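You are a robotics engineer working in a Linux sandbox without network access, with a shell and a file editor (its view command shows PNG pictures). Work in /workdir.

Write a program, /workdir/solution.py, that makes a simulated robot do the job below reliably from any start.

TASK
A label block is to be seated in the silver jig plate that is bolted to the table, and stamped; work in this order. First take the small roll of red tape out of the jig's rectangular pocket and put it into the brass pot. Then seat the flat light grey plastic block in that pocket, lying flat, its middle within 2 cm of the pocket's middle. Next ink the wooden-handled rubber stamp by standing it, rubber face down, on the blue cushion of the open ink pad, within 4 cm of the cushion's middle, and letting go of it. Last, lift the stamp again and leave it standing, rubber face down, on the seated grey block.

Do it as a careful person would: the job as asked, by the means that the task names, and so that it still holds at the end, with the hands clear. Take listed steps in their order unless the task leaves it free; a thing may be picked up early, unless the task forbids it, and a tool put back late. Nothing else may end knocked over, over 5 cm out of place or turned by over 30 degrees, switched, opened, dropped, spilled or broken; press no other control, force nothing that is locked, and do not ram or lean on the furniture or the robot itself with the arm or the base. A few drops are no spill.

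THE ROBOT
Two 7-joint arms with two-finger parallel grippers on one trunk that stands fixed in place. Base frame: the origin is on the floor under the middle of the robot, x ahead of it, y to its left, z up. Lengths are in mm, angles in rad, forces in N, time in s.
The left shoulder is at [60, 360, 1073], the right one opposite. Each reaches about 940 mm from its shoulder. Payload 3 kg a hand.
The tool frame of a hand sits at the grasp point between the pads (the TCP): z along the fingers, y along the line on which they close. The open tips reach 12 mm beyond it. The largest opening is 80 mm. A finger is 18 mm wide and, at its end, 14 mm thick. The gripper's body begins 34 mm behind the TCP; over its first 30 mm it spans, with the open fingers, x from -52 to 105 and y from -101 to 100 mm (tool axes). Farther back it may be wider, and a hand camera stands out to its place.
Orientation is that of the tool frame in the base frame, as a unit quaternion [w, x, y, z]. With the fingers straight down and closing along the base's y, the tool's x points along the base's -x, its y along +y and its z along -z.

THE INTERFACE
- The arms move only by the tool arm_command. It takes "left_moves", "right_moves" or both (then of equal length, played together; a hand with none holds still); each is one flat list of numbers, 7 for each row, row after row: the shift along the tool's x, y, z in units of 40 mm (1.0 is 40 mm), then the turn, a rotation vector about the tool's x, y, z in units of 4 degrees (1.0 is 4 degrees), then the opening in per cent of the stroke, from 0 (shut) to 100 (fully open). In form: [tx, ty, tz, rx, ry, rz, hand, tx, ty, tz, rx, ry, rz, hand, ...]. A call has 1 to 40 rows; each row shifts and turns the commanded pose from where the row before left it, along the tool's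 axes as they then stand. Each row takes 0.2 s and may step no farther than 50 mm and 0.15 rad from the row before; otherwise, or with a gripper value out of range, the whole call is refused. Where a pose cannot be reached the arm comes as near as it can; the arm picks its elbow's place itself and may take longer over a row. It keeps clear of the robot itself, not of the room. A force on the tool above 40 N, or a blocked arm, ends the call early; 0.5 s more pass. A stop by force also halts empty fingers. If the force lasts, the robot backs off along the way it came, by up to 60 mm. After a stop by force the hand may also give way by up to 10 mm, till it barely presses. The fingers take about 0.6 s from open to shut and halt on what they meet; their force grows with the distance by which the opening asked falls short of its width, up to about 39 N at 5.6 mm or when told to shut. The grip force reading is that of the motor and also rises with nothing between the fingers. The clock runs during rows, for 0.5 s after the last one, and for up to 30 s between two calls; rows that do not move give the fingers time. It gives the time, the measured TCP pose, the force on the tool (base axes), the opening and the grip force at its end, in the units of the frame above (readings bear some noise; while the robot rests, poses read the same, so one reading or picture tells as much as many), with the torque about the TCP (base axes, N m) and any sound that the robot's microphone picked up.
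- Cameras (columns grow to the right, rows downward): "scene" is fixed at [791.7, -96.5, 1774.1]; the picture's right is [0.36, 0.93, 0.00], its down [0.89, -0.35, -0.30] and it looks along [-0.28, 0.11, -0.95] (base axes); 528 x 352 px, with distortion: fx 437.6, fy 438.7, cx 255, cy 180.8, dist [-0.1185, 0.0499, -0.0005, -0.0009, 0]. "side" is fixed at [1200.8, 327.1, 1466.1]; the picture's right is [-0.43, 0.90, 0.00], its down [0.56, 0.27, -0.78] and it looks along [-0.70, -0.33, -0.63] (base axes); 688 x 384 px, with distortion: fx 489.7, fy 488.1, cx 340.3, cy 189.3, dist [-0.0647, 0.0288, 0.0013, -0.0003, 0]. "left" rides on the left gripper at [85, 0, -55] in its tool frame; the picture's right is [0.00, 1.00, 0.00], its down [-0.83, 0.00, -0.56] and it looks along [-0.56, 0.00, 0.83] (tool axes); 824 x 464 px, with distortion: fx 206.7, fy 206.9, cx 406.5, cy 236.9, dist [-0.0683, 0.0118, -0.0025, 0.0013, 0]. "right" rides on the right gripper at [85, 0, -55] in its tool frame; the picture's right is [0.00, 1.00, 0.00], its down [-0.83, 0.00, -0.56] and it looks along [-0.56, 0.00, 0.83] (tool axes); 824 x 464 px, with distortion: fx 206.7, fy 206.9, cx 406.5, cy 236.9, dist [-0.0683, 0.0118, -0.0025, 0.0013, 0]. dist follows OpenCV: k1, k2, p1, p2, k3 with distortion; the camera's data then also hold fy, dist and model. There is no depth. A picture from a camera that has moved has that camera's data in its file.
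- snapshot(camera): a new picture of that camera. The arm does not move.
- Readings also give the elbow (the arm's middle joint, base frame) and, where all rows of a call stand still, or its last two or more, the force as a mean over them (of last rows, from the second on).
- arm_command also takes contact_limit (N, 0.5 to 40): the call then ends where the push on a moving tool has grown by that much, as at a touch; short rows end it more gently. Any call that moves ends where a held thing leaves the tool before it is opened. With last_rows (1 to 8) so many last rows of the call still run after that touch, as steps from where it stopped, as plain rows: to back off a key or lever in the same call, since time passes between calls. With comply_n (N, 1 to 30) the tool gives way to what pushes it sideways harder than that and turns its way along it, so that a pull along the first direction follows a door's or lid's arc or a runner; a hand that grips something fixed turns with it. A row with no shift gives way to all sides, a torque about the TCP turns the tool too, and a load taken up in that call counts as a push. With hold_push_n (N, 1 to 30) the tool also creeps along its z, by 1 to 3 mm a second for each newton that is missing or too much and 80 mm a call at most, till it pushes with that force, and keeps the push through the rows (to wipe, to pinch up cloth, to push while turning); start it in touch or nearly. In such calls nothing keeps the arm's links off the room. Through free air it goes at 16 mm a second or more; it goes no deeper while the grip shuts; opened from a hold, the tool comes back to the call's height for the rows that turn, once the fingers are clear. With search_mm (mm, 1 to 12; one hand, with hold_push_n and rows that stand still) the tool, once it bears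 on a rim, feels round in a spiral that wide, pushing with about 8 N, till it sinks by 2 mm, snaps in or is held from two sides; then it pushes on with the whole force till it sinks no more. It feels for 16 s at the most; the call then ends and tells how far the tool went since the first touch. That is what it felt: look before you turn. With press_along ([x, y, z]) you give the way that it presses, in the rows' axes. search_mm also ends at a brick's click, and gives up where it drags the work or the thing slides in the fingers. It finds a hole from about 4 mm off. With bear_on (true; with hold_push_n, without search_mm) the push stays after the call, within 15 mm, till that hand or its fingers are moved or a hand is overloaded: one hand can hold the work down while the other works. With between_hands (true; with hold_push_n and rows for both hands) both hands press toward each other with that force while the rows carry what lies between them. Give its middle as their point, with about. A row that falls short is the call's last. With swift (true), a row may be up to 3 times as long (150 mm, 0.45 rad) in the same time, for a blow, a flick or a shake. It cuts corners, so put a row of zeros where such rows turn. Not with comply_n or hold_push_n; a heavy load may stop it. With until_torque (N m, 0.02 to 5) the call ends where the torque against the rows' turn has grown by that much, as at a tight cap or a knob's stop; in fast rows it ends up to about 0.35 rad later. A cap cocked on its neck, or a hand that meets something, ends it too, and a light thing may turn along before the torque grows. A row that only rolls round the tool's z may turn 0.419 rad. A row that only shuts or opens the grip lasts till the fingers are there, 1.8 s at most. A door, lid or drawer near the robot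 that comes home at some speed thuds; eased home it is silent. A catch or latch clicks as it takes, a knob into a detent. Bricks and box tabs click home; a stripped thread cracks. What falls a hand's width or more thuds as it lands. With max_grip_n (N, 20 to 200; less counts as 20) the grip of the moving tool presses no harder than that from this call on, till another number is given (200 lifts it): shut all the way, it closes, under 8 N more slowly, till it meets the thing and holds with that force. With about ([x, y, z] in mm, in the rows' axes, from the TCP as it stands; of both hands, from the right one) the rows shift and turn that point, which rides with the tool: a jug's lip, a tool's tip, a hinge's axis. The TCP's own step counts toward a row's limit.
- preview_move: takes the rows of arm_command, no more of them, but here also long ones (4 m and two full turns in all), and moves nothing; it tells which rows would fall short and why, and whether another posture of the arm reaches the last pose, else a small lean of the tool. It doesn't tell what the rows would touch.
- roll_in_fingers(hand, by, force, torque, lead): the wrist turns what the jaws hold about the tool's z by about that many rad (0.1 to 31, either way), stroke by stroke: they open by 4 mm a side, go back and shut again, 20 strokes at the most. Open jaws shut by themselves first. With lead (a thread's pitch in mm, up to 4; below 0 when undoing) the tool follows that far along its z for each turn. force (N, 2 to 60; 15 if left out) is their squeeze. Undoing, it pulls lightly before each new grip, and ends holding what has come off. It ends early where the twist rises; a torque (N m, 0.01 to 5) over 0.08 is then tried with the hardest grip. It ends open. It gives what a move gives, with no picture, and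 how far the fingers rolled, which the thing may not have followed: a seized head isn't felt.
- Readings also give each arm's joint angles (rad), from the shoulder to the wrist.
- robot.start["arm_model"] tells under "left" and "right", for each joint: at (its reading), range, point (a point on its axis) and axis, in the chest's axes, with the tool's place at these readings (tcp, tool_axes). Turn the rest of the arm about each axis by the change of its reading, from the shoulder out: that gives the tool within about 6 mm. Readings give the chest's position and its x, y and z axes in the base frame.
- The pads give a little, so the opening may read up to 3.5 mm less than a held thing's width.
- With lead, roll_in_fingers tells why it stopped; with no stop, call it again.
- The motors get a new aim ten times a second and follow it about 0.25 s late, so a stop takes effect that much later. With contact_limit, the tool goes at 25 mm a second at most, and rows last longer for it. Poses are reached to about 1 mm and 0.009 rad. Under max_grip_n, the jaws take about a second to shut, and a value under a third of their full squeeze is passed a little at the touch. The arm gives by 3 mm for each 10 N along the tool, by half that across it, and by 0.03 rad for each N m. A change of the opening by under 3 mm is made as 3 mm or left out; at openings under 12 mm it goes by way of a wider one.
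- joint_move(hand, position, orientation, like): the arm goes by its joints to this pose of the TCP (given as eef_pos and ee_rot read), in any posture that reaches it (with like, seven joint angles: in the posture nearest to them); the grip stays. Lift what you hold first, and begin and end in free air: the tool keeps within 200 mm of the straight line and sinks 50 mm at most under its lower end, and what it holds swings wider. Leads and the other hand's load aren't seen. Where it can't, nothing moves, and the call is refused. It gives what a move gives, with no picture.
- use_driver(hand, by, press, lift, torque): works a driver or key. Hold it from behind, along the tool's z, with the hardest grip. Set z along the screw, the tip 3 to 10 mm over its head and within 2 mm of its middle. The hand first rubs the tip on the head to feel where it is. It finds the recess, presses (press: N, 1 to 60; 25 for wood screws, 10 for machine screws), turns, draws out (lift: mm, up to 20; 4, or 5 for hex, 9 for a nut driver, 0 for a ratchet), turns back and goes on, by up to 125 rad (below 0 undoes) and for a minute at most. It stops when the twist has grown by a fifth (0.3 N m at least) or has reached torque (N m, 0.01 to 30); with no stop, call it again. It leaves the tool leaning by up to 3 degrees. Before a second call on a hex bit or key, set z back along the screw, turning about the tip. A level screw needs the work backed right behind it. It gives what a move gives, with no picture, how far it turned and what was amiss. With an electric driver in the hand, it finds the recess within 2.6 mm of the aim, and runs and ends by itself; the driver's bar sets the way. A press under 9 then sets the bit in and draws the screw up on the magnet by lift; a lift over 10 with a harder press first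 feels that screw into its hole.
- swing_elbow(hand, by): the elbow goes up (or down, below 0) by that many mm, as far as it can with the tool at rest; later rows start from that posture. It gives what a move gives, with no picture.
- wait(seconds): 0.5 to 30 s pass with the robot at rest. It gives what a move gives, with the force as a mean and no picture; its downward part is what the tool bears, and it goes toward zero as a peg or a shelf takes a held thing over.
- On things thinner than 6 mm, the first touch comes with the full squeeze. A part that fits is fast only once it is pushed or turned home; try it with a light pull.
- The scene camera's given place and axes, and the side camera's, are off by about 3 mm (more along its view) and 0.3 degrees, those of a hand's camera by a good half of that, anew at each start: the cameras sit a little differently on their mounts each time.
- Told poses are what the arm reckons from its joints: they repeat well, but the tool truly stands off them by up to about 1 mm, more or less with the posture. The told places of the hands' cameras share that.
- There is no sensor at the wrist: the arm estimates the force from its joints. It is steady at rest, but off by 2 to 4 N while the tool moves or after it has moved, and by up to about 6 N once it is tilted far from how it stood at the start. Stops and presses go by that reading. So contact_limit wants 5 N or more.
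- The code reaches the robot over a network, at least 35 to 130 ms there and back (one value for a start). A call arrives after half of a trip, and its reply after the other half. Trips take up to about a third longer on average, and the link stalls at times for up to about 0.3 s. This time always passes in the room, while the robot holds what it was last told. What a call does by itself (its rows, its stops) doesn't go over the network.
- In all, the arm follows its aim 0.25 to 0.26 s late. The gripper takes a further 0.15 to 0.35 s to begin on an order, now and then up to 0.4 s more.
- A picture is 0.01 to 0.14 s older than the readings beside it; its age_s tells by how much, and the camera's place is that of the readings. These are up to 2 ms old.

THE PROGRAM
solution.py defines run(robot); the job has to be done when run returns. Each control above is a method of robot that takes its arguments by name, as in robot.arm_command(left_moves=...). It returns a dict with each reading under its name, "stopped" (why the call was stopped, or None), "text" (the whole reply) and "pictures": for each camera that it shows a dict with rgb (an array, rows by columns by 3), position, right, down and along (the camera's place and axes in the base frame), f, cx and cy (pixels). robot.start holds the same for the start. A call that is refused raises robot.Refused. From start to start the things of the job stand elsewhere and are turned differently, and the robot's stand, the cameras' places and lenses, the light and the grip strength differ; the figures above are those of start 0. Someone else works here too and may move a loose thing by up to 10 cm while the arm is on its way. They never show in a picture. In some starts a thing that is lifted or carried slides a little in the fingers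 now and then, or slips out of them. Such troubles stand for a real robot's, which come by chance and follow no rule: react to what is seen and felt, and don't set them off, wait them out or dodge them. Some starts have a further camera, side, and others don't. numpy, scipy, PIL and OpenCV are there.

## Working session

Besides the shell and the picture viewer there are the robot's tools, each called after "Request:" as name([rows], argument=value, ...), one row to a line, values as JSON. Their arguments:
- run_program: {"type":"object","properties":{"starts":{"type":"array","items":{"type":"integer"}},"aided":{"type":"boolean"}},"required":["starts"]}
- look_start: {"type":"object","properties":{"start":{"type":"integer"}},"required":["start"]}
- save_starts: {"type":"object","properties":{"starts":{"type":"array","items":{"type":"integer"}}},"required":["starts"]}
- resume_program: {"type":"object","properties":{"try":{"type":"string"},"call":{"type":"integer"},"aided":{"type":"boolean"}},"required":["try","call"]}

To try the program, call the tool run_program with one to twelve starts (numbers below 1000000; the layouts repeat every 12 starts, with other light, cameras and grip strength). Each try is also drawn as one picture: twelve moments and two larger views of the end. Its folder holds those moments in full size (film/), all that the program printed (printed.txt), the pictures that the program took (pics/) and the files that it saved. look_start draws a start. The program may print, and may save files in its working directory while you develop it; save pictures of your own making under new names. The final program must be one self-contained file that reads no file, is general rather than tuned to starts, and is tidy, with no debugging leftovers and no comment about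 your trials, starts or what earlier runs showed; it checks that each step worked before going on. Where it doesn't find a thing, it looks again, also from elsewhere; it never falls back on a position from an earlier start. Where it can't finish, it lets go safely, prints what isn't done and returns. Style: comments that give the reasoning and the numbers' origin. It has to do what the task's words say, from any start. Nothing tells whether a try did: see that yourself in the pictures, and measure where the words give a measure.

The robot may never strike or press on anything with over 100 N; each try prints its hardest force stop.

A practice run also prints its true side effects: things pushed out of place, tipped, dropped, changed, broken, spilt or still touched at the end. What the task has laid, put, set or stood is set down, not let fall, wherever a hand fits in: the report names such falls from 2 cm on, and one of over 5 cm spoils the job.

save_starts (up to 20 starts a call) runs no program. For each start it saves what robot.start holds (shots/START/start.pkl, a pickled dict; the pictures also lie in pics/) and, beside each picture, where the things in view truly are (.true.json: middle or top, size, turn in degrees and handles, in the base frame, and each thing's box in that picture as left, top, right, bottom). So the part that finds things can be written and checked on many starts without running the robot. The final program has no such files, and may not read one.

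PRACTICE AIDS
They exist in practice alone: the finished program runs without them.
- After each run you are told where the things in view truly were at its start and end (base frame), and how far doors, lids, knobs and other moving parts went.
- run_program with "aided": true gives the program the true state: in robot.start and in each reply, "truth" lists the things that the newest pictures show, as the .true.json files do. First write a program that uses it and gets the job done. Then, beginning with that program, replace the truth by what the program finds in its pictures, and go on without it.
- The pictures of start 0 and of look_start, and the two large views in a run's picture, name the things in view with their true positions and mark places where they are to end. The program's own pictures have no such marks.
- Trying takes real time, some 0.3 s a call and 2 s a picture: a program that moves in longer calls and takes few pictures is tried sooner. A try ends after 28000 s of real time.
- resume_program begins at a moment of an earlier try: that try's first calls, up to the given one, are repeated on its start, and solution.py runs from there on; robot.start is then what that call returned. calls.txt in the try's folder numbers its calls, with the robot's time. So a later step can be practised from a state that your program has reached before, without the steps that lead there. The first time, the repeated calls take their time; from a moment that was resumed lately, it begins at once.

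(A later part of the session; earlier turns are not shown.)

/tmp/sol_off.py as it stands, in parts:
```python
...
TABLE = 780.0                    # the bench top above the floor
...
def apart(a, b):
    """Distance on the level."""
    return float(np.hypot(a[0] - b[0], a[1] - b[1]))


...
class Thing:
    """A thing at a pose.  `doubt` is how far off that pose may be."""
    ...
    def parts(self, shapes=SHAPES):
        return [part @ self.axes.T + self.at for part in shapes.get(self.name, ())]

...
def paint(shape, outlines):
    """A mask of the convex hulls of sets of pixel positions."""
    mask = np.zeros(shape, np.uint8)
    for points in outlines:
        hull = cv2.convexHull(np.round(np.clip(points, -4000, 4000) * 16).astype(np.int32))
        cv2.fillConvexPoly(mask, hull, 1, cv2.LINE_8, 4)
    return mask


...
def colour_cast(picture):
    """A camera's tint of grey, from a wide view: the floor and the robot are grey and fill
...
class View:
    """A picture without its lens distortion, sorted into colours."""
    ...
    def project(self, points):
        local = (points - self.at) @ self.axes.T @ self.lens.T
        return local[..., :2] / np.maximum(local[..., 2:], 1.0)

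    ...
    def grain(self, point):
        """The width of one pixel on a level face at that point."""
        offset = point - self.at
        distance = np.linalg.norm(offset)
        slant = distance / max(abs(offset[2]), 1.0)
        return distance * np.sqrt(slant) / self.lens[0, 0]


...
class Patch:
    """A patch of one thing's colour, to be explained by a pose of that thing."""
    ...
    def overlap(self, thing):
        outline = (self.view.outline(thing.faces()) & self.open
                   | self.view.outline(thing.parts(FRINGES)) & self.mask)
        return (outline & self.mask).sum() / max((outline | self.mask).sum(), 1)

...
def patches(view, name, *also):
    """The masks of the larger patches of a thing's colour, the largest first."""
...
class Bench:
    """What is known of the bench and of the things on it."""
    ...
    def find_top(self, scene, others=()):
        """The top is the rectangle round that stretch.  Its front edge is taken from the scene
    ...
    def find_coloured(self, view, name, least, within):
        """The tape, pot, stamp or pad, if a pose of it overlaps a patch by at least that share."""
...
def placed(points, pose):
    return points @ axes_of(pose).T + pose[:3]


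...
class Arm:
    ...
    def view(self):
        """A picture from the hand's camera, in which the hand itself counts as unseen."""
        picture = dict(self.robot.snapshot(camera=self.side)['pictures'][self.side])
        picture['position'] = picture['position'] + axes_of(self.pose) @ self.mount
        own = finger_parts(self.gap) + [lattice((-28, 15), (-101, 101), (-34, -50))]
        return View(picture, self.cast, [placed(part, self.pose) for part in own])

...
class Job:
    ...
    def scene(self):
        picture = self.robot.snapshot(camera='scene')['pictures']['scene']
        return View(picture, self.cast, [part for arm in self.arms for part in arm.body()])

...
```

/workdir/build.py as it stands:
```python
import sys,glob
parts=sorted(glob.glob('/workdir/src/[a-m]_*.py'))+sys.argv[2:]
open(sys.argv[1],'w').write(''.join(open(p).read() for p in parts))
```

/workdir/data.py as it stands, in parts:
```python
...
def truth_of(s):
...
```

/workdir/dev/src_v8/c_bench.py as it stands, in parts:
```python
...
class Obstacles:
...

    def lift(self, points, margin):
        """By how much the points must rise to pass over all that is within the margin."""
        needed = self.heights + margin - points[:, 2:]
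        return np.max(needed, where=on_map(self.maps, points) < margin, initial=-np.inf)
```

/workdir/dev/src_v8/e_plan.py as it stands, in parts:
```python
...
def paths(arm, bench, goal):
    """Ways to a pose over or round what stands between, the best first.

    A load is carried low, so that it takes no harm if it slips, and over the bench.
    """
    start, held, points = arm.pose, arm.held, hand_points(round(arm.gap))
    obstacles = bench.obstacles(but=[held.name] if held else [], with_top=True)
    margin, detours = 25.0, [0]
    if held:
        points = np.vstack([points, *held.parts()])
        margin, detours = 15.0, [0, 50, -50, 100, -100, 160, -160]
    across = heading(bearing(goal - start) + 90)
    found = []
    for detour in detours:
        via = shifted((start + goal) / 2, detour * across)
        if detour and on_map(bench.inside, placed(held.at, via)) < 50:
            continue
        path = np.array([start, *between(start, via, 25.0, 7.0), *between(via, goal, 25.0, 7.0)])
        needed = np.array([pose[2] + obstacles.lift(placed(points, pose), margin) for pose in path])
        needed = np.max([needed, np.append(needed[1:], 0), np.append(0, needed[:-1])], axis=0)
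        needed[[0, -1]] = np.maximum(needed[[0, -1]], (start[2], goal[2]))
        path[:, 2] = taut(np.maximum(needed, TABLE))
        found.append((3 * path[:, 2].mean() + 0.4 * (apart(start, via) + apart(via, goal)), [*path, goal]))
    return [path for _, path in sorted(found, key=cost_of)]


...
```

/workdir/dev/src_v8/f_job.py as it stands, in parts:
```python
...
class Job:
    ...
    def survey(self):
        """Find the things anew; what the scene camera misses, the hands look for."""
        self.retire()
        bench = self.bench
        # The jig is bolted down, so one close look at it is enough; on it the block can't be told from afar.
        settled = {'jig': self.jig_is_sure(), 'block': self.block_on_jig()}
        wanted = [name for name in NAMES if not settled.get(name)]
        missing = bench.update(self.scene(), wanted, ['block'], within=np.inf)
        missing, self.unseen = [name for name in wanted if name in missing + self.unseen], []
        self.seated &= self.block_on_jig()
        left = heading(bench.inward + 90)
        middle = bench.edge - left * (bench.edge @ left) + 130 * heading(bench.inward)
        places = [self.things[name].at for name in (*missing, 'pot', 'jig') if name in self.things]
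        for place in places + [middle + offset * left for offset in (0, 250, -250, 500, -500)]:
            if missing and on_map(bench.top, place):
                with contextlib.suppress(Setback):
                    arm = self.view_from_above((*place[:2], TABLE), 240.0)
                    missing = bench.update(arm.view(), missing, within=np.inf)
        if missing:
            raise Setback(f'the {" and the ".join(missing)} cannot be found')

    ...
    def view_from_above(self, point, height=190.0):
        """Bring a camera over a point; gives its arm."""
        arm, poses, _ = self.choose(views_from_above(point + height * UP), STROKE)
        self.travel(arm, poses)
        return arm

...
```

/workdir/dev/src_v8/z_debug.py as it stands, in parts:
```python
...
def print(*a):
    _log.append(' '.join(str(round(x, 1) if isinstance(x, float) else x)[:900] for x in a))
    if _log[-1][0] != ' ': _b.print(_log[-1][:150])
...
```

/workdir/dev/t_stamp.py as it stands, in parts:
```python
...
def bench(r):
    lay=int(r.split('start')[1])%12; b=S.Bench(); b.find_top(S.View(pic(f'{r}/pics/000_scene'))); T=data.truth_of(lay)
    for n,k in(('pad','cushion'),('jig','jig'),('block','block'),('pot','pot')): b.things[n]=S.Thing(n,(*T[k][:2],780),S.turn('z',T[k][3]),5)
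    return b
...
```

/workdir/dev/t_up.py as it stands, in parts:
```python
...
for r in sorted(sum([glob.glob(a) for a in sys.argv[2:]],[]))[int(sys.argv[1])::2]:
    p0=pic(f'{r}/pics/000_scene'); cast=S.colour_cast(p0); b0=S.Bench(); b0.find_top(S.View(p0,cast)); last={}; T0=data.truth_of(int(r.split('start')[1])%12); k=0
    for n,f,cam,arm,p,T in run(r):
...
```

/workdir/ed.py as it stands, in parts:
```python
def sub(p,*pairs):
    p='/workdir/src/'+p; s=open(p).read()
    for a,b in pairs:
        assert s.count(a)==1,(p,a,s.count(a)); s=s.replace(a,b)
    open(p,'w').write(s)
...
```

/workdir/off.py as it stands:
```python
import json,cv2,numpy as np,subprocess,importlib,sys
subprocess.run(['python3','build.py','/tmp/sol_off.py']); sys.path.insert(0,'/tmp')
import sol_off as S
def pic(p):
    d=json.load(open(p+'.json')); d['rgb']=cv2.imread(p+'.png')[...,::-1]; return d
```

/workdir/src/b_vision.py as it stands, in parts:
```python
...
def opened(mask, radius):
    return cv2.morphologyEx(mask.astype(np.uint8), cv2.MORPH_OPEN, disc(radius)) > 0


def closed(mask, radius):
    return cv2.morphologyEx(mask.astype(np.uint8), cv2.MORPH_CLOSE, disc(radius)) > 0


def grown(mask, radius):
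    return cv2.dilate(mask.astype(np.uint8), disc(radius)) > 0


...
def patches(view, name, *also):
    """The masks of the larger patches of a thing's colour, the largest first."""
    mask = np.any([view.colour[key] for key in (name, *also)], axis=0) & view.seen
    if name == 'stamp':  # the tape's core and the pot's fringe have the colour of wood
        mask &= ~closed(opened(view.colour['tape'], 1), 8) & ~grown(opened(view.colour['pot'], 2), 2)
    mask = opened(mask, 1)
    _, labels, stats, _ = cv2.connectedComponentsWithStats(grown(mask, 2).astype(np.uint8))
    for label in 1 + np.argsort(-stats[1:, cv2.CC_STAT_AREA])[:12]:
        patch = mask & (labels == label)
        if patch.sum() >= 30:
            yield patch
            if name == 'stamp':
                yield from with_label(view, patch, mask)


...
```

View /tmp/m.png

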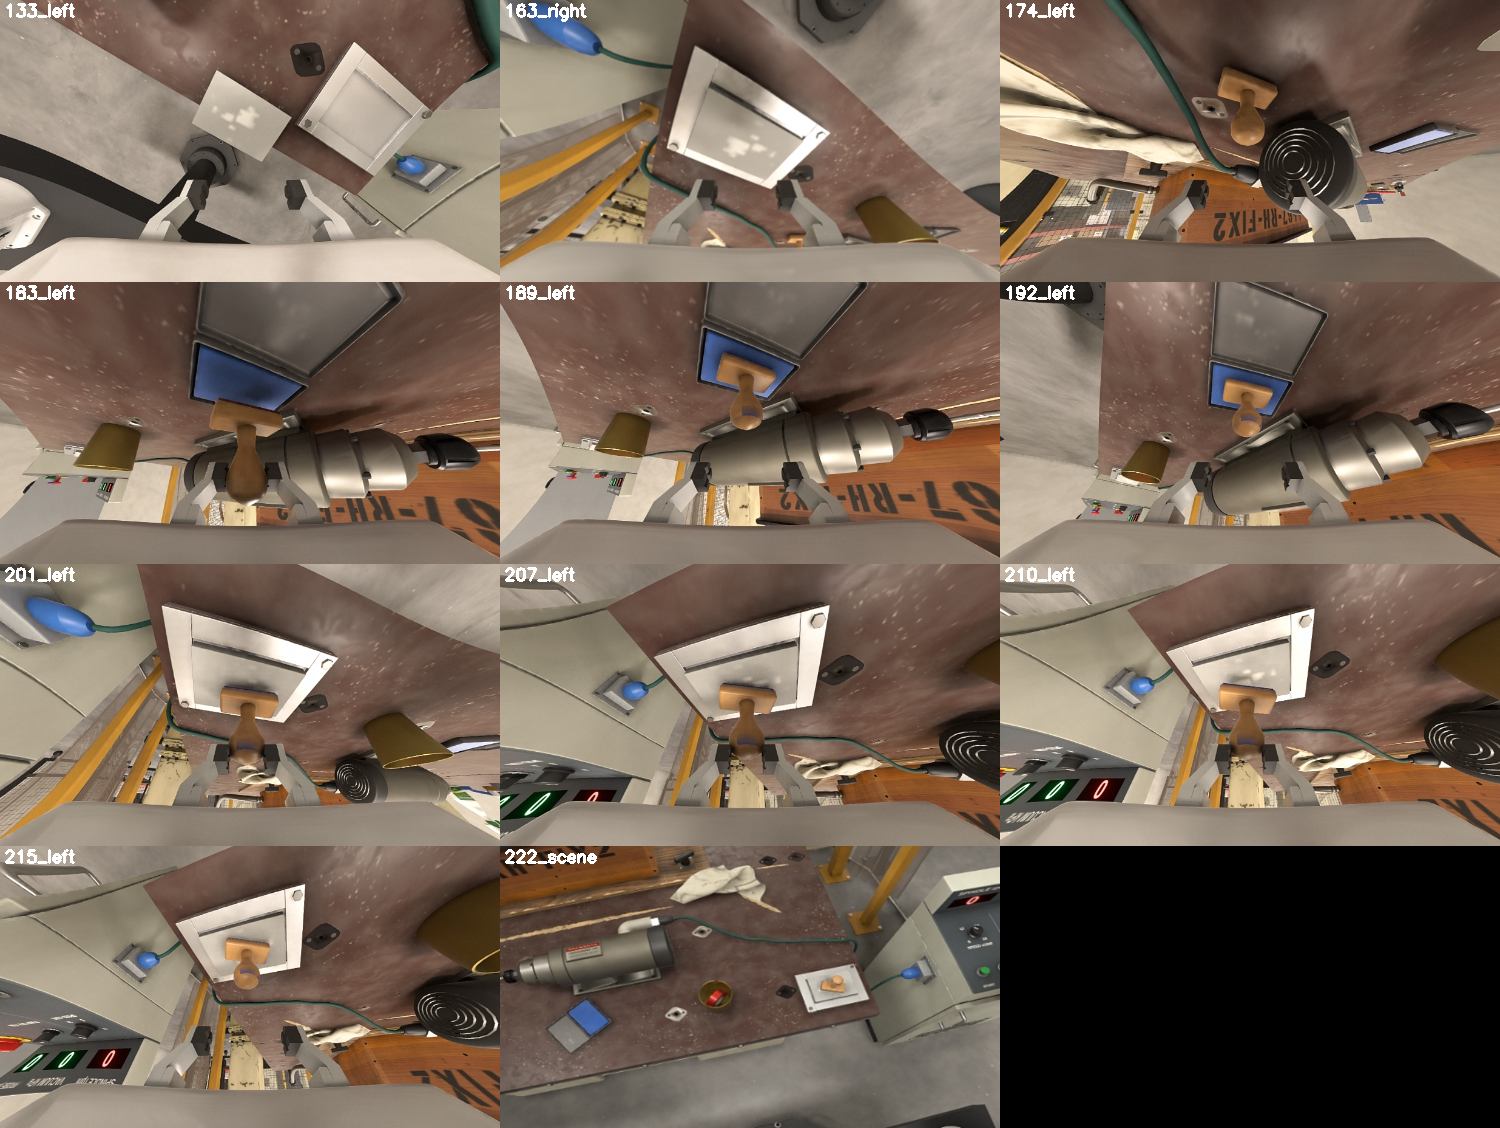

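```bash
cd /workdir; cat > /tmp/t_pot.py <<'E'
import sys,glob; sys.path.insert(0,'/workdir')
from off import *
np.set_printoptions(precision=1,suppress=True)
d='runs/046_start6618/pics/'; cast={k:S.colour_cast(pic(d+'000_'+k)) for k in('left','right','scene')}
b=S.Bench(); b.find_top(S.View(pic(d+'015_scene'),cast['scene']))
for f in sorted(glob.glob(d+'*.png')):
    n=f.split('/')[-1][:-4]
    if n[:3]<'015' or 'side' in n: continue
    v=S.View(pic(f[:-4]),cast[n[4:]]); th=b.find_coloured(v,'pot',0.6,np.inf)
    if th: print(n,th.at[:2],round(2+4*v.grain(th.at)))
E
python3 /tmp/t_pot.py; ls runs/046_start6618 runs/046_start6618/film
```

```text
015_scene [629.4 148. ] 12
039_left [627.2 146.1] 7
045_left [626.6 146.2] 7
068_scene [629.6 148.2] 12
072_right [625.2 152.8] 10
082_right [627.3 140.1] 7
087_right [626.8 142.2] 7
096_left [624.7 146.7] 9
105_left [625.6 146.2] 7
111_left [625.4 146.5] 7
163_right [626.9 155.8] 16
183_left [627.5 139.4] 16
189_left [627.2 142.5] 15
192_left [626.9 142.1] 15
201_left [643.2 104.6] 14
222_scene [644.4 108.5] 12
runs/046_start6618:
calls.txt
film
film.png
pics
printed.txt
solution.py

runs/046_start6618/film:
00_0s.png
01_12s.png
02_28s.png
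03_57s.png
04_74s.png
05_96s.png
06_121s.png
07_163s.png
08_193s.png
09_241s.png
10_284s.png
11_332s.png
```

```bash
cd /workdir; cat > /tmp/t_pot2.py <<'E'
import sys,glob; sys.path.insert(0,'/workdir')
from off import *
np.set_printoptions(precision=1,suppress=True)
d='runs/046_start6214/pics/'; cast={k:S.colour_cast(pic(d+'000_'+k)) for k in('left','right','scene')}; print(cast)
sc=sorted(glob.glob(d+'*scene.png')); print([f[-13:-10] for f in sc])
b=S.Bench(); b.find_top(S.View(pic(sc[2][:-4]),cast['scene'])); T=[]
for f in sc[2:]:
    v=S.View(pic(f[:-4]),cast['scene']); out=[]
    for inpot in (0,1):
        b.things={}
        if inpot: b.things={'pot':S.Thing('pot',(634,80,780),np.eye(3)),'tape':S.Thing('tape',(634,80,815),np.eye(3))}
        th=b.find_coloured(v,'pot',0.3,np.inf); o=[]
        if th:
            o=[round(S.Patch(v,'pot',m).overlap(th),2) for m in S.patches(v,'pot',*['tape']*inpot)]
        out.append((th and th.at[:2],o))
    print(f[-13:-4],out)
    c=v.project(np.array([634,80,820.])).astype(int); im=cv2.imread(f)[c[1]-30-35:c[1]-30+35,c[0]-30-35:c[0]-30+35]
    m=np.dstack([v.colour[k]*255 for k in('stamp','pot','tape')]).astype(np.uint8)[c[1]-35:c[1]+35,c[0]-35:c[0]+35]
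    T.append(np.vstack([cv2.resize(im,(210,210)),cv2.resize(m,(210,210),interpolation=0)]))
cv2.imwrite('/tmp/m.png',np.hstack(T[:7]))
E
python3 /tmp/t_pot2.py; ls runs/046_start6214/pics | grep png | tr '\n' ' '
```

```text
{'left': array([ 0. , -0.1]), 'right': array([ 0. , -0.1]), 'scene': array([ 0.1, -0.1])}
['000', '001', '012', '015', '047', '057', '060', '095', '105', '108', '122', '281']
012_scene [(array([620.7,  78. ]), [np.float64(0.0), np.float64(0.61)]), (array([620.7,  78. ]), [np.float64(0.0), np.float64(0.61), np.float64(0.0), np.float64(0.0), np.float64(0.0)])]
015_scene [(array([620.6,  77.9]), [np.float64(0.0), np.float64(0.61)]), (array([620.6,  77.9]), [np.float64(0.0), np.float64(0.61), np.float64(0.0), np.float64(0.0), np.float64(0.0)])]
047_scene [(array([625.7,  78.6]), [np.float64(0.0), np.float64(0.87)]), (array([625.7,  78.6]), [np.float64(0.0), np.float64(0.87), np.float64(0.0), np.float64(0.0), np.float64(0.0)])]
057_scene [(array([620.7,  78. ]), [np.float64(0.0), np.float64(0.61)]), (array([620.7,  78. ]), [np.float64(0.0), np.float64(0.61), np.float64(0.0), np.float64(0.0), np.float64(0.0)])]
060_scene [(array([620.7,  78. ]), [np.float64(0.0), np.float64(0.61)]), (array([620.7,  78. ]), [np.float64(0.0), np.float64(0.61), np.float64(0.0), np.float64(0.0), np.float64(0.0)])]
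095_scene [(array([621.4,  77.6]), [np.float64(0.0), np.float64(0.64)]), (array([621.4,  77.6]), [np.float64(0.0), np.float64(0.64), np.float64(0.0), np.float64(0.0), np.float64(0.0)])]
105_scene [(array([620.7,  78. ]), [np.float64(0.0), np.float64(0.61)]), (array([620.7,  78. ]), [np.float64(0.0), np.float64(0.61), np.float64(0.0), np.float64(0.0), np.float64(0.0)])]
108_scene [(array([620.6,  77.9]), [np.float64(0.0), np.float64(0.61)]), (array([620.6,  77.9]), [np.float64(0.0), np.float64(0.61), np.float64(0.0), np.float64(0.0), np.float64(0.0)])]
122_scene [(array([620.6,  78. ]), [np.float64(0.0), np.float64(0.61)]), (array([620.6,  78. ]), [np.float64(0.0), np.float64(0.61), np.float64(0.0), np.float64(0.0), np.float64(0.0)])]
281_scene [(array([623.8,  79.9]), [np.float64(0.0), np.float64(0.8)]), (array([623.8,  79.9]), [np.float64(0.0), np.float64(0.8), np.float64(0.0), np.float64(0.0)])]
000_left.png 000_right.png 000_scene.png 000_side.png 001_scene.png 003_right.png 008_left.png 012_scene.png 013_right.png 014_left.png 015_scene.png 019_right.png 022_right.png 029_left.png 036_right.png 042_left.png 047_scene.png 049_right.png 053_left.png 057_scene.png 058_right.png 059_left.png 060_scene.png 064_right.png 067_right.png 070_right.png 078_left.png 084_right.png 091_left.png 095_scene.png 097_right.png 101_left.png 105_scene.png 106_right.png 107_left.png 108_scene.png 112_right.png 115_right.png 118_right.png 122_scene.png 126_left.png 132_right.png 138_right.png 148_right.png 153_right.png 157_right.png 166_right.png 171_right.png 175_right.png 178_right.png 181_right.png 187_right.png 192_right.png 219_right.png 230_left.png 236_left.png 244_left.png 250_left.png 255_left.png 259_left.png 267_left.png 273_left.png 281_scene.png 
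```

View /tmp/m.png

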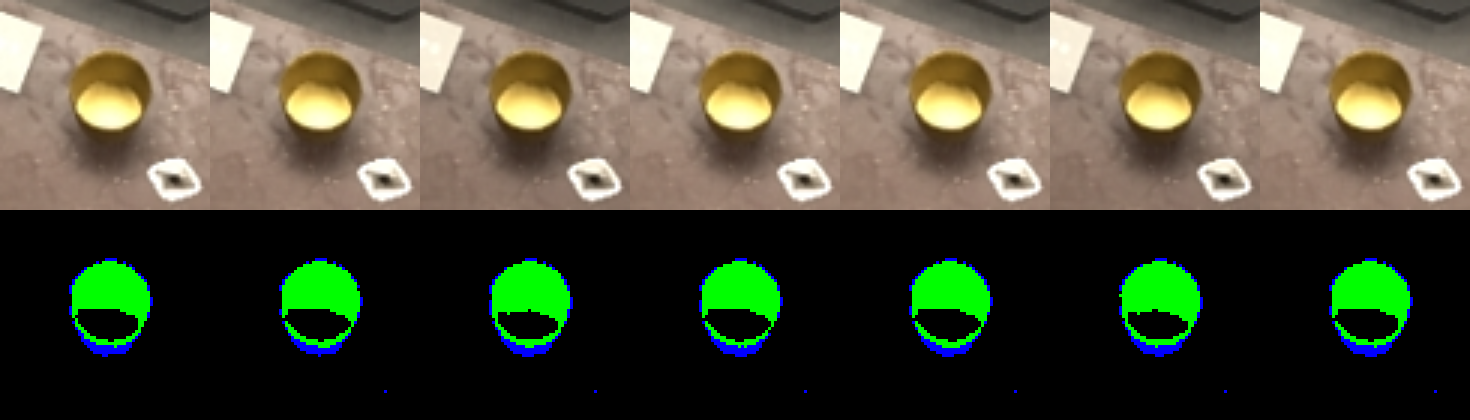

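```bash
cd /workdir; cat > /tmp/t_pot3.py <<'E'
import sys,glob; sys.path.insert(0,'/workdir')
from off import *
np.set_printoptions(precision=1,suppress=True)
d='runs/046_start6214/pics/'; cast={k:S.colour_cast(pic(d+'000_'+k)) for k in('left','right','scene')}
b=S.Bench(); b.find_top(S.View(pic(d+'015_scene'),cast['scene'])); T=[]
p=pic(d+'015_scene'); v=S.View(p,cast['scene']); c=v.project(np.array([634,80,800.])).astype(int)-30; print(p['rgb'][c[1]-2:c[1]+12:2,c[0]].tolist())
for n in '019_right 022_right 029_left 036_right 042_left 049_right 053_left 112_right 115_right 118_right'.split():
    p=pic(d+n); v=S.View(p,cast[n[4:]]); th=b.find_coloured(v,'pot',0.3,np.inf)
    print(n,p['position'],th and (th.at[:2],[round(float(S.Patch(v,'pot',m).overlap(th)),2) for m in S.patches(v,'pot')][:3]))
    t=cv2.resize(p['rgb'][...,::-1],(300,170)); cv2.putText(t,n,(4,16),0,0.55,(255,255,255),2); T.append(t)
cv2.imwrite('/tmp/m.png',np.vstack([np.hstack(T[:5]),np.hstack(T[5:])]))
E
python3 /tmp/t_pot3.py
```

```text
[[255, 254, 167], [255, 255, 199], [254, 254, 218], [255, 255, 218], [112, 91, 48], [72, 52, 25], [71, 54, 35]]
019_right [653.2, -253.7, 1021.6] None
022_right [670.5, -2.8, 1019.2] (array([629. ,  85.6]), [0.96])
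029_left [670.6, 246.5, 1017.5] (array([636.5,  82.1]), [0.98])
036_right [670.3, -253.3, 1019.8] None
042_left [673.4, 497.0, 1019.9] None
049_right [275.0, -599.5, 1204.9] (array([636.6,  98.8]), [0.96, 0.0, 0.0])
053_left [673.5, 496.9, 1079.8] None
112_right [659.7, -229.9, 1020.8] None
115_right [651.0, -251.9, 1020.7] None
118_right [671.7, -2.8, 1020.2] (array([629.3,  85.8]), [0.97])
```

View /tmp/m.png

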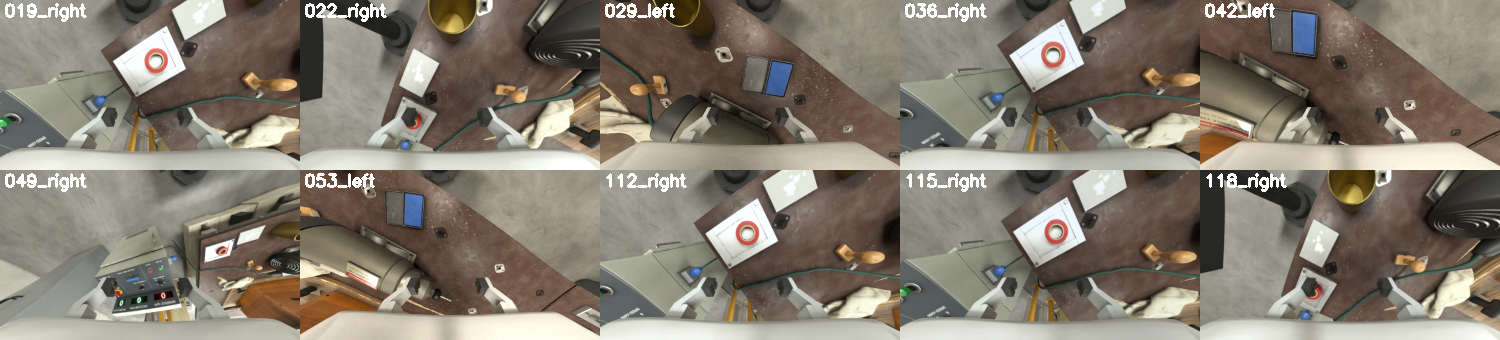

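```bash
cd /workdir; cat > dev/t_pot.py <<'E'
# overlap of the pot in the scene picture after the arms have retired, over many runs
import sys,glob,pickle,os; sys.path.insert(0,'/workdir')
from off import *; import data
out={}
for d in sorted(glob.glob('runs/0[34]?_start*')):
    s=int(d.split('start')[1]); sc=sorted(glob.glob(d+'/pics/*_scene.png'))
    if len(sc)<4 or s in out or not sc[2][-13:-10].startswith('01'): continue
    T=data.truth_of(s%12); cast=S.colour_cast(pic(d+'/pics/000_scene')); b=S.Bench()
    v=S.View(pic(sc[2][:-4]),cast); b.find_top(v); r=[]
    for k in (2,-1):
        v=S.View(pic(sc[k][:-4]),cast); b.things={}
        if k<0: b.things={'pot':S.Thing('pot',(*T['pot'][:2],780),np.eye(3)),'tape':S.Thing('tape',(*T['pot'][:2],815),np.eye(3))}
        th=b.find_coloured(v,'pot',0.3,np.inf)
        r+=[max(float(S.Patch(v,'pot',m).overlap(th)) for m in S.patches(v,'pot',*['tape']*(k<0))),S.apart(th.at,T['pot'])] if th else [0,999]
    out[s]=r
pickle.dump(out,open(sys.argv[1],'wb'))
A=np.array(list(out.values())); print(len(A),'overlap pct',np.percentile(A[:,[0,2]],[0,2,10,50],axis=0).round(2).T.tolist(),'err',np.percentile(A[:,1],[50,90,100]).round(1))
print({s:np.round(r,2).tolist() for s,r in out.items() if min(r[0],r[2])<0.8})
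E
OMP_NUM_THREADS=1 python3 dev/t_pot.py /tmp/pot_a.pkl
python3 - <<'E'
from ed import sub
sub('b_vision.py',
("""        mask &= ~closed(opened(view.colour['tape'], 1), 8) & ~grown(opened(view.colour['pot'], 2), 2)
""","""        mask &= ~closed(opened(view.colour['tape'], 1), 8) & ~grown(opened(view.colour['pot'], 2), 2)
    if name == 'pot':  # glare can bleach its floor and leave a thin ring round that
        mask |= binary_fill_holes(closed(mask, 2)) & (view.light > 200)
"""))
sub('f_job.py',
("""        for place in places + [middle + offset * left for offset in (0, 250, -250, 500, -500)]:
""","""        # From 280 mm up a hand's camera shows all of the pot to 85 mm on its narrowest side.
        for place in places + [middle + 170 * index * left for index in (0, 1, 2, 3, -1, -2, -3)]:
"""),
("arm = self.view_from_above((*place[:2], TABLE), 240.0)","arm = self.view_from_above((*place[:2], TABLE), 280.0)"))
sub('c_bench.py',
('''    def lift(self, points, margin):
        """By how much the points must rise to pass over all that is within the margin."""
        needed = self.heights + margin - points[:, 2:]
''','''    def lift(self, points, margin, sag):
        """By how much the points must rise to pass over all that is within the margin.  What is tall
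        is easily pushed over, so they have to clear that even if each of them sinks by its sag."""
        needed = self.heights + margin + np.outer(sag, self.heights > TABLE + 30) - points[:, 2:]
'''))
sub('e_plan.py',
("""    A load is carried low, so that it takes no harm if it slips, and over the bench.
""","""    A load is carried low, so that it takes no harm if it slips, and over the bench.  The
    stamp may slide down by 22 mm, the length of its knob above the pads' tips, and still be held.
"""),
("""    margin, detours = 25.0, [0]
    if held:
        points = np.vstack([points, *held.parts()])
""","""    margin, detours, sag = 25.0, [0], np.zeros(len(points))
    if held:
        points = np.vstack([points, *held.parts()])
        sag = np.pad(sag, (0, len(points) - len(sag)), constant_values=22.0 * (held.name == 'stamp'))
"""),
("obstacles.lift(placed(points, pose), margin)","obstacles.lift(placed(points, pose), margin, sag)"))
E
grep -n "\.lift(" src/*.py; OMP_NUM_THREADS=1 python3 dev/t_pot.py /tmp/pot_b.pkl
```

```text
72 overlap pct [[0.61, 0.74, 0.89, 0.94], [0.64, 0.76, 0.83, 0.9]] err [ 4.9  8.  14.7]
{1001: [0.85, 7.74, 0.75, 5.89], 1003: [0.9, 12.53, 0.64, 9.65], 1007: [0.88, 8.25, 0.77, 7.5], 2011: [0.9, 6.88, 0.78, 4.8], 3058: [0.67, 7.52, 0.81, 5.69], 5008: [0.89, 7.24, 0.8, 7.89], 6214: [0.61, 13.49, 0.8, 10.22]}
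src/e_plan.py:84:        needed = np.array([pose[2] + obstacles.lift(placed(points, pose), margin, sag) for pose in path])
72 overlap pct [[0.7, 0.84, 0.89, 0.94], [0.64, 0.76, 0.83, 0.9]] err [ 4.9  8.  14.7]
{1001: [0.85, 7.74, 0.75, 5.89], 1003: [0.9, 12.53, 0.64, 9.65], 1007: [0.88, 8.25, 0.77, 7.5], 2011: [0.9, 6.88, 0.78, 4.8], 3058: [0.7, 6.89, 0.83, 4.26], 5008: [0.89, 7.24, 0.8, 7.89], 6214: [0.84, 9.02, 0.8, 10.22]}
```

```bash
cd /workdir; python3 - <<'E'
from ed import sub
sub('e_plan.py',
("""    A load is carried low, so that it takes no harm if it slips, and over the bench.  The
    stamp may slide down by 22 mm, the length of its knob above the pads' tips, and still be held.
""","""    A load is carried low, so that it takes no harm if it slips, and over the bench.
    The stamp may slide down by 22 mm and still hang by the top of its knob.
"""))
E
cat > /tmp/t_pot4.py <<'E'
import sys,glob; sys.path.insert(0,'/workdir')
from off import *; import data
T=[]
for s,k in((3058,2),(1003,-1),(1001,-1),(1007,-1),(2011,-1)):
    d=sorted(glob.glob(f'runs/0[34]?_start{s}'))[0]; f=sorted(glob.glob(d+'/pics/*_scene.png'))[k]; v=S.View(pic(f[:-4]),S.colour_cast(pic(d+'/pics/000_scene')))
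    c=v.project(np.array(data.truth_of(s%12)['pot'][:3],float)).astype(int); im=cv2.imread(f)[c[1]-30-35:c[1]-30+35,c[0]-30-35:c[0]-30+35]
    m=np.dstack([v.colour[k]*255 for k in('stamp','pot','tape')]).astype(np.uint8)[c[1]-35:c[1]+35,c[0]-35:c[0]+35]
    T.append(np.vstack([cv2.resize(im,(210,210)),cv2.resize(m,(210,210),interpolation=0)]))
cv2.imwrite('/tmp/m.png',np.hstack(T))
E
python3 /tmp/t_pot4.py; export OMP_NUM_THREADS=1 OPENBLAS_NUM_THREADS=1; python3 t_plan.py 0 1 2 3 4 5 > /tmp/pa.txt 2>&1 & sleep 3; cd /workdir; OMP_NUM_THREADS=1 python3 t_plan.py 6 7 8 9 10 11 > /tmp/pb.txt 2>&1; wait; cat /tmp/pa.txt /tmp/pb.txt | cut -c1-200
```

```text
0:0 All done. tL tL sL sL  press 1 hops 3 rows 529 link 36 fix 38 cpu 12 trouble 0 
1:0 All done. tR tL sL sL  press 1 hops 2 rows 553 link 32 fix 29 cpu 13 trouble 0 
2:0 All done. tR tR sL sL  press 1 hops 5 rows 491 link 64 fix 29 cpu 11 trouble 0 
3:0 All done. tL tR sR sR  press 1 hops 2 rows 582 link 44 fix 38 cpu 13 trouble 0 
4:0 All done. tR tL sL sL  press 1 hops 4 rows 580 link 19 fix 35 cpu 11 trouble 0 
5:0 All done. tR tR sR sR  press 1 hops 0 rows 432 link 35 fix 22 cpu 11 trouble 0 
6:0 All done. tL tL sL sL  press 1 hops 3 rows 526 link 37 fix 38 cpu 11 trouble 0 
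7:0 All done. tR tL sR sR  press 1 hops 3 rows 519 link 38 fix 42 cpu 10 trouble 0 
8:0 All done. tR tR sL sL  press 1 hops 3 rows 469 link 54 fix 32 cpu 10 trouble 0 
9:0 All done. tR tL sL sL  press 1 hops 2 rows 579 link 32 fix 55 cpu 12 trouble 0 
10:0 All done. tR tR sL sL  press 1 hops 4 rows 494 link 30 fix 25 cpu 15 trouble 0 
11:0 All done. tR tL sR sR  press 1 hops 2 rows 523 link 40 fix 40 cpu 12 trouble 0 
```

View /tmp/m.png

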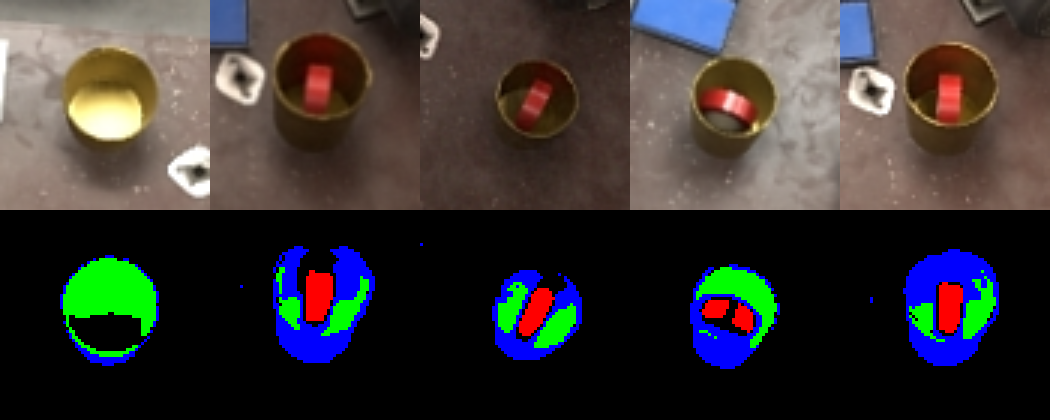

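```bash
cd /workdir; cat > dev/z_blind.py <<'E'

# practice only: the scene camera misses things till a hand has found them
_fcb = Bench.find_coloured
def _fcb2(self, view, name, least, within):
    if view.at[2] > 1500 and name in ('pot', 'stamp', 'tape') and name not in self.things: return None
    return _fcb(self, view, name, least, within)
Bench.find_coloured = _fcb2
E
python3 build.py solution.py src/z_debug.py dev/z_blind.py; python3 -c "import solution"
```

```text
(no output)
```

Request:
run_program(starts=[6214,6618,3099,3101,3103], aided=true)

```text
start 6214: the program ran to its end; ended at 230 s after 103 calls; force stops 0; side effects: none; picture: runs/047_start6214/film.png
truly, at the start (base frame, mm): insulating tape middle [660.0, -231.0, 799.0], turned -90.0 degrees; brass oil pot middle [634.0, 80.0, 820.0], turned -131.0 degrees; plastic test coupon middle [612.0, -76.0, 786.0], turned -90.0 degrees; pocket of the coupon jig top [660.0, -250.0, 790.0], turned -90.0 degrees; rubber stamp middle [871.0, 18.0, 819.0], turned -155.0 degrees; ink pad top [661.0, 350.0, 794.0], turned -159.0 degrees; ink pad middle [674.0, 316.0, 788.0], turned -159.0 degrees; spindle tool middle [899.0, 323.0, 849.0], turned 43.0 degrees
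truly, at the end (base frame, mm): insulating tape middle [791.0, 208.0, 810.0], turned 87.0 degrees; brass oil pot middle [634.0, 80.0, 820.0], turned -131.0 degrees; plastic test coupon middle [612.0, -76.0, 786.0], turned -90.0 degrees; pocket of the coupon jig top [660.0, -250.0, 790.0], turned -90.0 degrees; rubber stamp middle [871.0, 18.0, 819.0], turned -155.0 degrees; ink pad top [661.0, 350.0, 794.0], turned -159.0 degrees; green start button middle [590.0, -635.0, 873.0], slid to -0.0 (shut 0.0, open 5.0); red stop button middle [590.0, -700.0, 873.0], slid to -0.0 (shut 0.0, open 5.0); vacuum valve lever middle [595.0, -828.0, 889.0], turned to 0.0 degrees (shut 0.0, open 90.0)
truly, parts that move: green start button slides from 0 (shut) to 5 (open) mm: -0 at the start, -0 to -0 on the way, -0 at the end; red stop button slides from 0 (shut) to 5 (open) mm: -0 at the start, -0 to -0 on the way, -0 at the end; vacuum valve lever turns from 0 (shut) to 90 (open) degrees: 0 at the start, 0 to 0 on the way, 0 at the end; speed dial turns from 0 (shut) to 270 (open) degrees: 90 at the start, 90 to 90 on the way, 90 at the end; spindle shaft turns from 0 (shut) to 360 (open) degrees: 0 at the start, 0 to 0 on the way, 0 at the end
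A setback: the tape slipped out of the fingers.
A setback: the tape slipped out of the fingers.
A setback: no hand can take the tape on.
A setback: no hand can take the tape on.
A setback: no hand gets to the tape.
A setback: no hand gets to the tape.
A setback: no hand gets to the tape.
A setback: no hand gets to the tape.
A setback: no hand gets to the tape.
A setback: no hand gets to the tape.
A setback: no hand gets to the tape.
A setback: no hand gets to the tape.
Not done: putting the tape into the pot; seating the block in the jig; inking the stamp; standing the stamp on the block.
END t 195.8 calls 103 cpu 86

start 6618: the program ran to its end; ended at 370 s after 204 calls; force stops 0; side effects: none; picture: runs/047_start6618/film.png
truly, at the start (base frame, mm): insulating tape middle [611.0, -208.0, 799.0], turned 176.0 degrees; brass oil pot middle [626.0, 147.0, 820.0], turned -98.0 degrees; plastic test coupon middle [567.0, -52.0, 786.0], turned -90.0 degrees; pocket of the coupon jig top [610.0, -200.0, 790.0], turned -90.0 degrees; rubber stamp middle [829.0, 102.0, 819.0], turned 112.0 degrees; ink pad top [671.0, 446.0, 794.0], turned 30.0 degrees; spindle tool middle [849.0, 373.0, 849.0], turned 43.0 degrees; ink pad middle [653.0, 477.0, 788.0], turned 30.0 degrees; green start button middle [540.0, -585.0, 873.0], slid to -0.0 (shut 0.0, open 5.0)
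truly, at the end (base frame, mm): insulating tape middle [627.0, 144.0, 815.0], turned -89.0 degrees; brass oil pot middle [626.0, 147.0, 820.0], turned -98.0 degrees; plastic test coupon middle [612.0, -200.0, 796.0], turned -90.0 degrees; pocket of the coupon jig top [610.0, -200.0, 790.0], turned -90.0 degrees; rubber stamp middle [611.0, -194.0, 841.0], turned 95.0 degrees; ink pad top [672.0, 446.0, 794.0], turned 30.0 degrees; red stop button middle [540.0, -650.0, 873.0], slid to -0.0 (shut 0.0, open 5.0); green start button middle [540.0, -585.0, 873.0], slid to -0.0 (shut 0.0, open 5.0); vacuum valve lever middle [545.0, -778.0, 889.0], turned to 0.0 degrees (shut 0.0, open 90.0); speed dial middle [670.0, -620.0, 874.0], turned to 90.0 degrees (shut 0.0, open 270.0); vacuum pump switch middle [670.0, -760.0, 877.0], turned to 0.0 degrees (shut 0.0, open 90.0)
truly, parts that move: green start button slides from 0 (shut) to 5 (open) mm: -0 at the start, -0 to -0 on the way, -0 at the end; red stop button slides from 0 (shut) to 5 (open) mm: -0 at the start, -0 to -0 on the way, -0 at the end; vacuum valve lever turns from 0 (shut) to 90 (open) degrees: 0 at the start, 0 to 0 on the way, 0 at the end; speed dial turns from 0 (shut) to 270 (open) degrees: 90 at the start, 90 to 90 on the way, 90 at the end; vacuum pump switch turns from 0 (shut) to 90 (open) degrees: 0 at the start, 0 to 0 on the way, 0 at the end; spindle shaft turns from 0 (shut) to 360 (open) degrees: 0 at the start, 0 to 0 on the way, 0 at the end
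A setback: the tape slipped out of the fingers.
All done.
END t 370.2 calls 204 cpu 59

start 3099: the program ran to its end; ended at 298 s after 158 calls; force stops 0; side effects: none; picture: runs/047_start3099/film.png
truly, at the start (base frame, mm): insulating tape middle [609.0, -232.0, 799.0], turned -128.0 degrees; brass oil pot middle [665.0, 80.0, 820.0], turned -81.0 degrees; plastic test coupon middle [575.0, -56.0, 786.0], turned -90.0 degrees; pocket of the coupon jig top [610.0, -250.0, 790.0], turned -90.0 degrees; rubber stamp middle [773.0, 39.0, 819.0], turned -109.0 degrees; ink pad top [517.0, 211.0, 794.0], turned -87.0 degrees; ink pad middle [553.0, 213.0, 788.0], turned -87.0 degrees; spindle tool middle [849.0, 323.0, 849.0], turned 43.0 degrees; spindle shaft middle [828.0, 550.0, 854.0], turned to 0.0 degrees (shut 0.0, open 360.0)
truly, at the end (base frame, mm): insulating tape middle [667.0, 81.0, 815.0], turned -150.0 degrees; brass oil pot middle [665.0, 79.0, 820.0], turned -81.0 degrees; plastic test coupon middle [612.0, -250.0, 796.0], turned -90.0 degrees; pocket of the coupon jig top [610.0, -250.0, 790.0], turned -90.0 degrees; rubber stamp middle [610.0, -250.0, 841.0], turned -93.0 degrees; ink pad top [517.0, 211.0, 794.0], turned -87.0 degrees; green start button middle [540.0, -635.0, 873.0], slid to -0.0 (shut 0.0, open 5.0); red stop button middle [540.0, -700.0, 873.0], slid to -0.0 (shut 0.0, open 5.0); vacuum valve lever middle [545.0, -828.0, 889.0], turned to 0.0 degrees (shut 0.0, open 90.0); speed dial middle [670.0, -670.0, 874.0], turned to 90.0 degrees (shut 0.0, open 270.0)
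truly, parts that move: spindle shaft turns from 0 (shut) to 360 (open) degrees: 0 at the start, 0 to 0 on the way, 0 at the end; green start button slides from 0 (shut) to 5 (open) mm: -0 at the start, -0 to -0 on the way, -0 at the end; red stop button slides from 0 (shut) to 5 (open) mm: -0 at the start, -0 to -0 on the way, -0 at the end; vacuum valve lever turns from 0 (shut) to 90 (open) degrees: 0 at the start, 0 to 0 on the way, 0 at the end; speed dial turns from 0 (shut) to 270 (open) degrees: 90 at the start, 90 to 90 on the way, 90 at the end
All done.
END t 298.3 calls 158 cpu 48

start 3101: the program ran to its end; ended at 231 s after 138 calls; force stops 0; side effects: none; picture: runs/047_start3101/film.png
truly, at the start (base frame, mm): insulating tape middle [256.0, -609.0, 799.0], turned 52.0 degrees; brass oil pot middle [531.0, -472.0, 820.0], turned -46.0 degrees; plastic test coupon middle [353.0, -408.0, 786.0], turned -135.0 degrees; pocket of the coupon jig top [255.0, -608.0, 790.0], turned -135.0 degrees; rubber stamp middle [612.0, -522.0, 819.0], turned -61.0 degrees; ink pad top [560.0, -189.0, 794.0], turned -159.0 degrees; green start button middle [-67.0, -831.0, 873.0], slid to -0.0 (shut 0.0, open 5.0); speed dial middle [0.0, -948.0, 874.0], turned to 90.0 degrees (shut 0.0, open 270.0); red stop button middle [-113.0, -877.0, 873.0], slid to -0.0 (shut 0.0, open 5.0); vacuum pump switch middle [-99.0, -1047.0, 877.0], turned to 0.0 degrees (shut 0.0, open 90.0); vacuum valve lever middle [-200.0, -971.0, 889.0], turned to 0.0 degrees (shut 0.0, open 90.0); spindle plug middle [68.0, -823.0, 700.0], turned 135.0 degrees; ink pad middle [573.0, -223.0, 788.0], turned -159.0 degrees
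truly, at the end (base frame, mm): insulating tape middle [531.0, -473.0, 814.0], turned 179.0 degrees; brass oil pot middle [531.0, -472.0, 820.0], turned -47.0 degrees; plastic test coupon middle [253.0, -607.0, 796.0], turned 45.0 degrees; pocket of the coupon jig top [255.0, -608.0, 790.0], turned -135.0 degrees; rubber stamp middle [256.0, -610.0, 841.0], turned 44.0 degrees; ink pad top [560.0, -189.0, 794.0], turned -159.0 degrees; green start button middle [-67.0, -831.0, 873.0], slid to -0.0 (shut 0.0, open 5.0); speed dial middle [0.0, -948.0, 874.0], turned to 90.0 degrees (shut 0.0, open 270.0); red stop button middle [-113.0, -877.0, 873.0], slid to -0.0 (shut 0.0, open 5.0); vacuum pump switch middle [-99.0, -1047.0, 877.0], turned to 0.0 degrees (shut 0.0, open 90.0); vacuum valve lever middle [-200.0, -971.0, 889.0], turned to 0.0 degrees (shut 0.0, open 90.0)
truly, parts that move: green start button slides from 0 (shut) to 5 (open) mm: -0 at the start, -0 to -0 on the way, -0 at the end; speed dial turns from 0 (shut) to 270 (open) degrees: 90 at the start, 90 to 90 on the way, 90 at the end; red stop button slides from 0 (shut) to 5 (open) mm: -0 at the start, -0 to -0 on the way, -0 at the end; vacuum pump switch turns from 0 (shut) to 90 (open) degrees: 0 at the start, 0 to 0 on the way, 0 at the end; vacuum valve lever turns from 0 (shut) to 90 (open) degrees: 0 at the start, 0 to 0 on the way, 0 at the end; spindle shaft turns from 0 (shut) to 360 (open) degrees: 0 at the start, 0 to 0 on the way, 0 at the end
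All done.
END t 230.7 calls 138 cpu 39

start 3103: the program ran to its end; ended at 333 s after 185 calls; force stops 0; side effects: none; picture: runs/047_start3103/film.png
truly, at the start (base frame, mm): insulating tape middle [708.0, -319.0, 799.0], turned 152.0 degrees; brass oil pot middle [778.0, 60.0, 820.0], turned 51.0 degrees; plastic test coupon middle [639.0, -114.0, 786.0], turned -90.0 degrees; pocket of the coupon jig top [710.0, -300.0, 790.0], turned -90.0 degrees; rubber stamp middle [737.0, -61.0, 819.0], turned -109.0 degrees; ink pad top [709.0, 192.0, 794.0], turned -20.0 degrees; ink pad middle [721.0, 226.0, 788.0], turned -20.0 degrees; spindle tool middle [949.0, 273.0, 849.0], turned 43.0 degrees
truly, at the end (base frame, mm): insulating tape middle [779.0, 56.0, 815.0], turned -120.0 degrees; brass oil pot middle [779.0, 59.0, 820.0], turned 51.0 degrees; plastic test coupon middle [711.0, -299.0, 796.0], turned -90.0 degrees; pocket of the coupon jig top [710.0, -300.0, 790.0], turned -90.0 degrees; rubber stamp middle [710.0, -301.0, 841.0], turned 92.0 degrees; ink pad top [709.0, 192.0, 794.0], turned -20.0 degrees; green start button middle [640.0, -685.0, 873.0], slid to -0.0 (shut 0.0, open 5.0); red stop button middle [640.0, -750.0, 873.0], slid to -0.0 (shut 0.0, open 5.0)
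truly, parts that move: green start button slides from 0 (shut) to 5 (open) mm: -0 at the start, -0 to -0 on the way, -0 at the end; red stop button slides from 0 (shut) to 5 (open) mm: -0 at the start, -0 to -0 on the way, -0 at the end; speed dial turns from 0 (shut) to 270 (open) degrees: 90 at the start, 90 to 90 on the way, 90 at the end; spindle shaft turns from 0 (shut) to 360 (open) degrees: 0 at the start, 0 to 0 on the way, 0 at the end
All done.
END t 332.9 calls 185 cpu 47
```

```bash
cd /workdir; d=runs/047_start6214; grep -v "hop \|see\[[0-9]*\]$" $d/log.txt | cut -c1-150 | sed -n '12,62p'; ls $d/pics | grep png | tr '\n' ' '
```

```text
  > survey [19] t=27
    see[22] | pad e[-5.1 -1.2] -1.1d ±15 MISSING ['tape']
    see[25] | tape e[-0.1  0.9] ±7
  > transfer [25] t=42 tape pot
    see[28] | tape e[-0.6  0.9] ±5
    see[33] | tape e[ 0.3 -0.1] ±5
  > pick [34] t=66 right [ 663.2 -231.9  811.4  165.    30.     0. ]
  > set_down [38] t=74 right
      STOP 40 stopped in row 8 (right hand): the held thing left the tool; the commanded pose is now the measured one
A setback: the tape slipped out of the fingers.
  > survey [43] t=80
      true tape [ 704. -192.  804.] yaw -81 tilt 0  [46]
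    see[46] MISSING ['tape']
    see[51] | tape e[1.1 2.5] ±7
  > transfer [51] t=96 tape pot
    see[54] | tape e[-0.2  1.1] ±5
  > pick [55] t=109 right [ 706.4 -192.4  816.4  150.    30.     0. ]
  > set_down [59] t=117 right
      true tape [ 774. -150.  836.] yaw -120 tilt 90  [62]
    hold tape  err [ 1.7  0.4 -0.5] tilt 90 true 90
    touch [64] short by [-0.5 -0.1 10.7]
      true tape [ 759. -175.  811.] yaw -120 tilt 90  [67]
    see[67] | tape e[ 1.3 -0.2] ±5 LYING
  > transfer [67] t=128 tape pot
      true tape [ 758. -177.  811.] yaw -120 tilt 90  [70]
    see[70] | tape e[-0.8  1.2] ±5 LYING
  > pick [71] t=135 right [ 757.2 -175.8  837.    60.     0.     0. ]
  > set_down [75] t=143 right
      STOP 77 stopped in row 6 (right hand): the held thing left the tool; the commanded pose is now the measured one
A setback: the tape slipped out of the fingers.
  > survey [80] t=149
      true tape [791. 208. 810.] yaw 87 tilt 90  [83]
    see[83] | pad e[-4.7 -1.4] -1.1d ±15 | jig e[-8.7 -1.5] -0.2d ±16 | tape e[-10.4  -2. ] ±14 LYING
  > transfer [83] t=156 tape pot
A setback: no hand can take the tape on.
  > survey [83] t=156
    see[84] | tape e[-10.4  -2.3] ±14 LYING
  > transfer [84] t=156 tape pot
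A setback: no hand can take the tape on.
  > survey [84] t=156
  > transfer [85] t=156 tape pot
    see[88] | tape e[-2.2 -0.4] ±6 LYING
  > draw_out [88] t=175 tape
    see[91] | tape e[-0.7  0.3] ±6 LYING
A setback: no hand gets to the tape.
  > survey [94] t=189
  > transfer [97] t=196 tape pot
  > draw_out [97] t=196 tape
A setback: no hand gets to the tape.
  > survey [97] t=196
  > transfer [98] t=196 tape pot
000_left.png 000_right.png 000_scene.png 000_side.png 001_scene.png 003_right.png 008_left.png 012_scene.png 013_right.png 014_left.png 015_scene.png 019_right.png 022_right.png 026_scene.png 030_right.png 034_right.png 040_right.png 057_scene.png 063_right.png 067_right.png 077_right.png 083_right.png 086_right.png 102_scene.png 103_scene.png 104_scene.png 108_left.png 111_left.png 118_scene.png 119_scene.png 120_scene.png 121_scene.png 122_scene.png 123_scene.png 124_scene.png 
```

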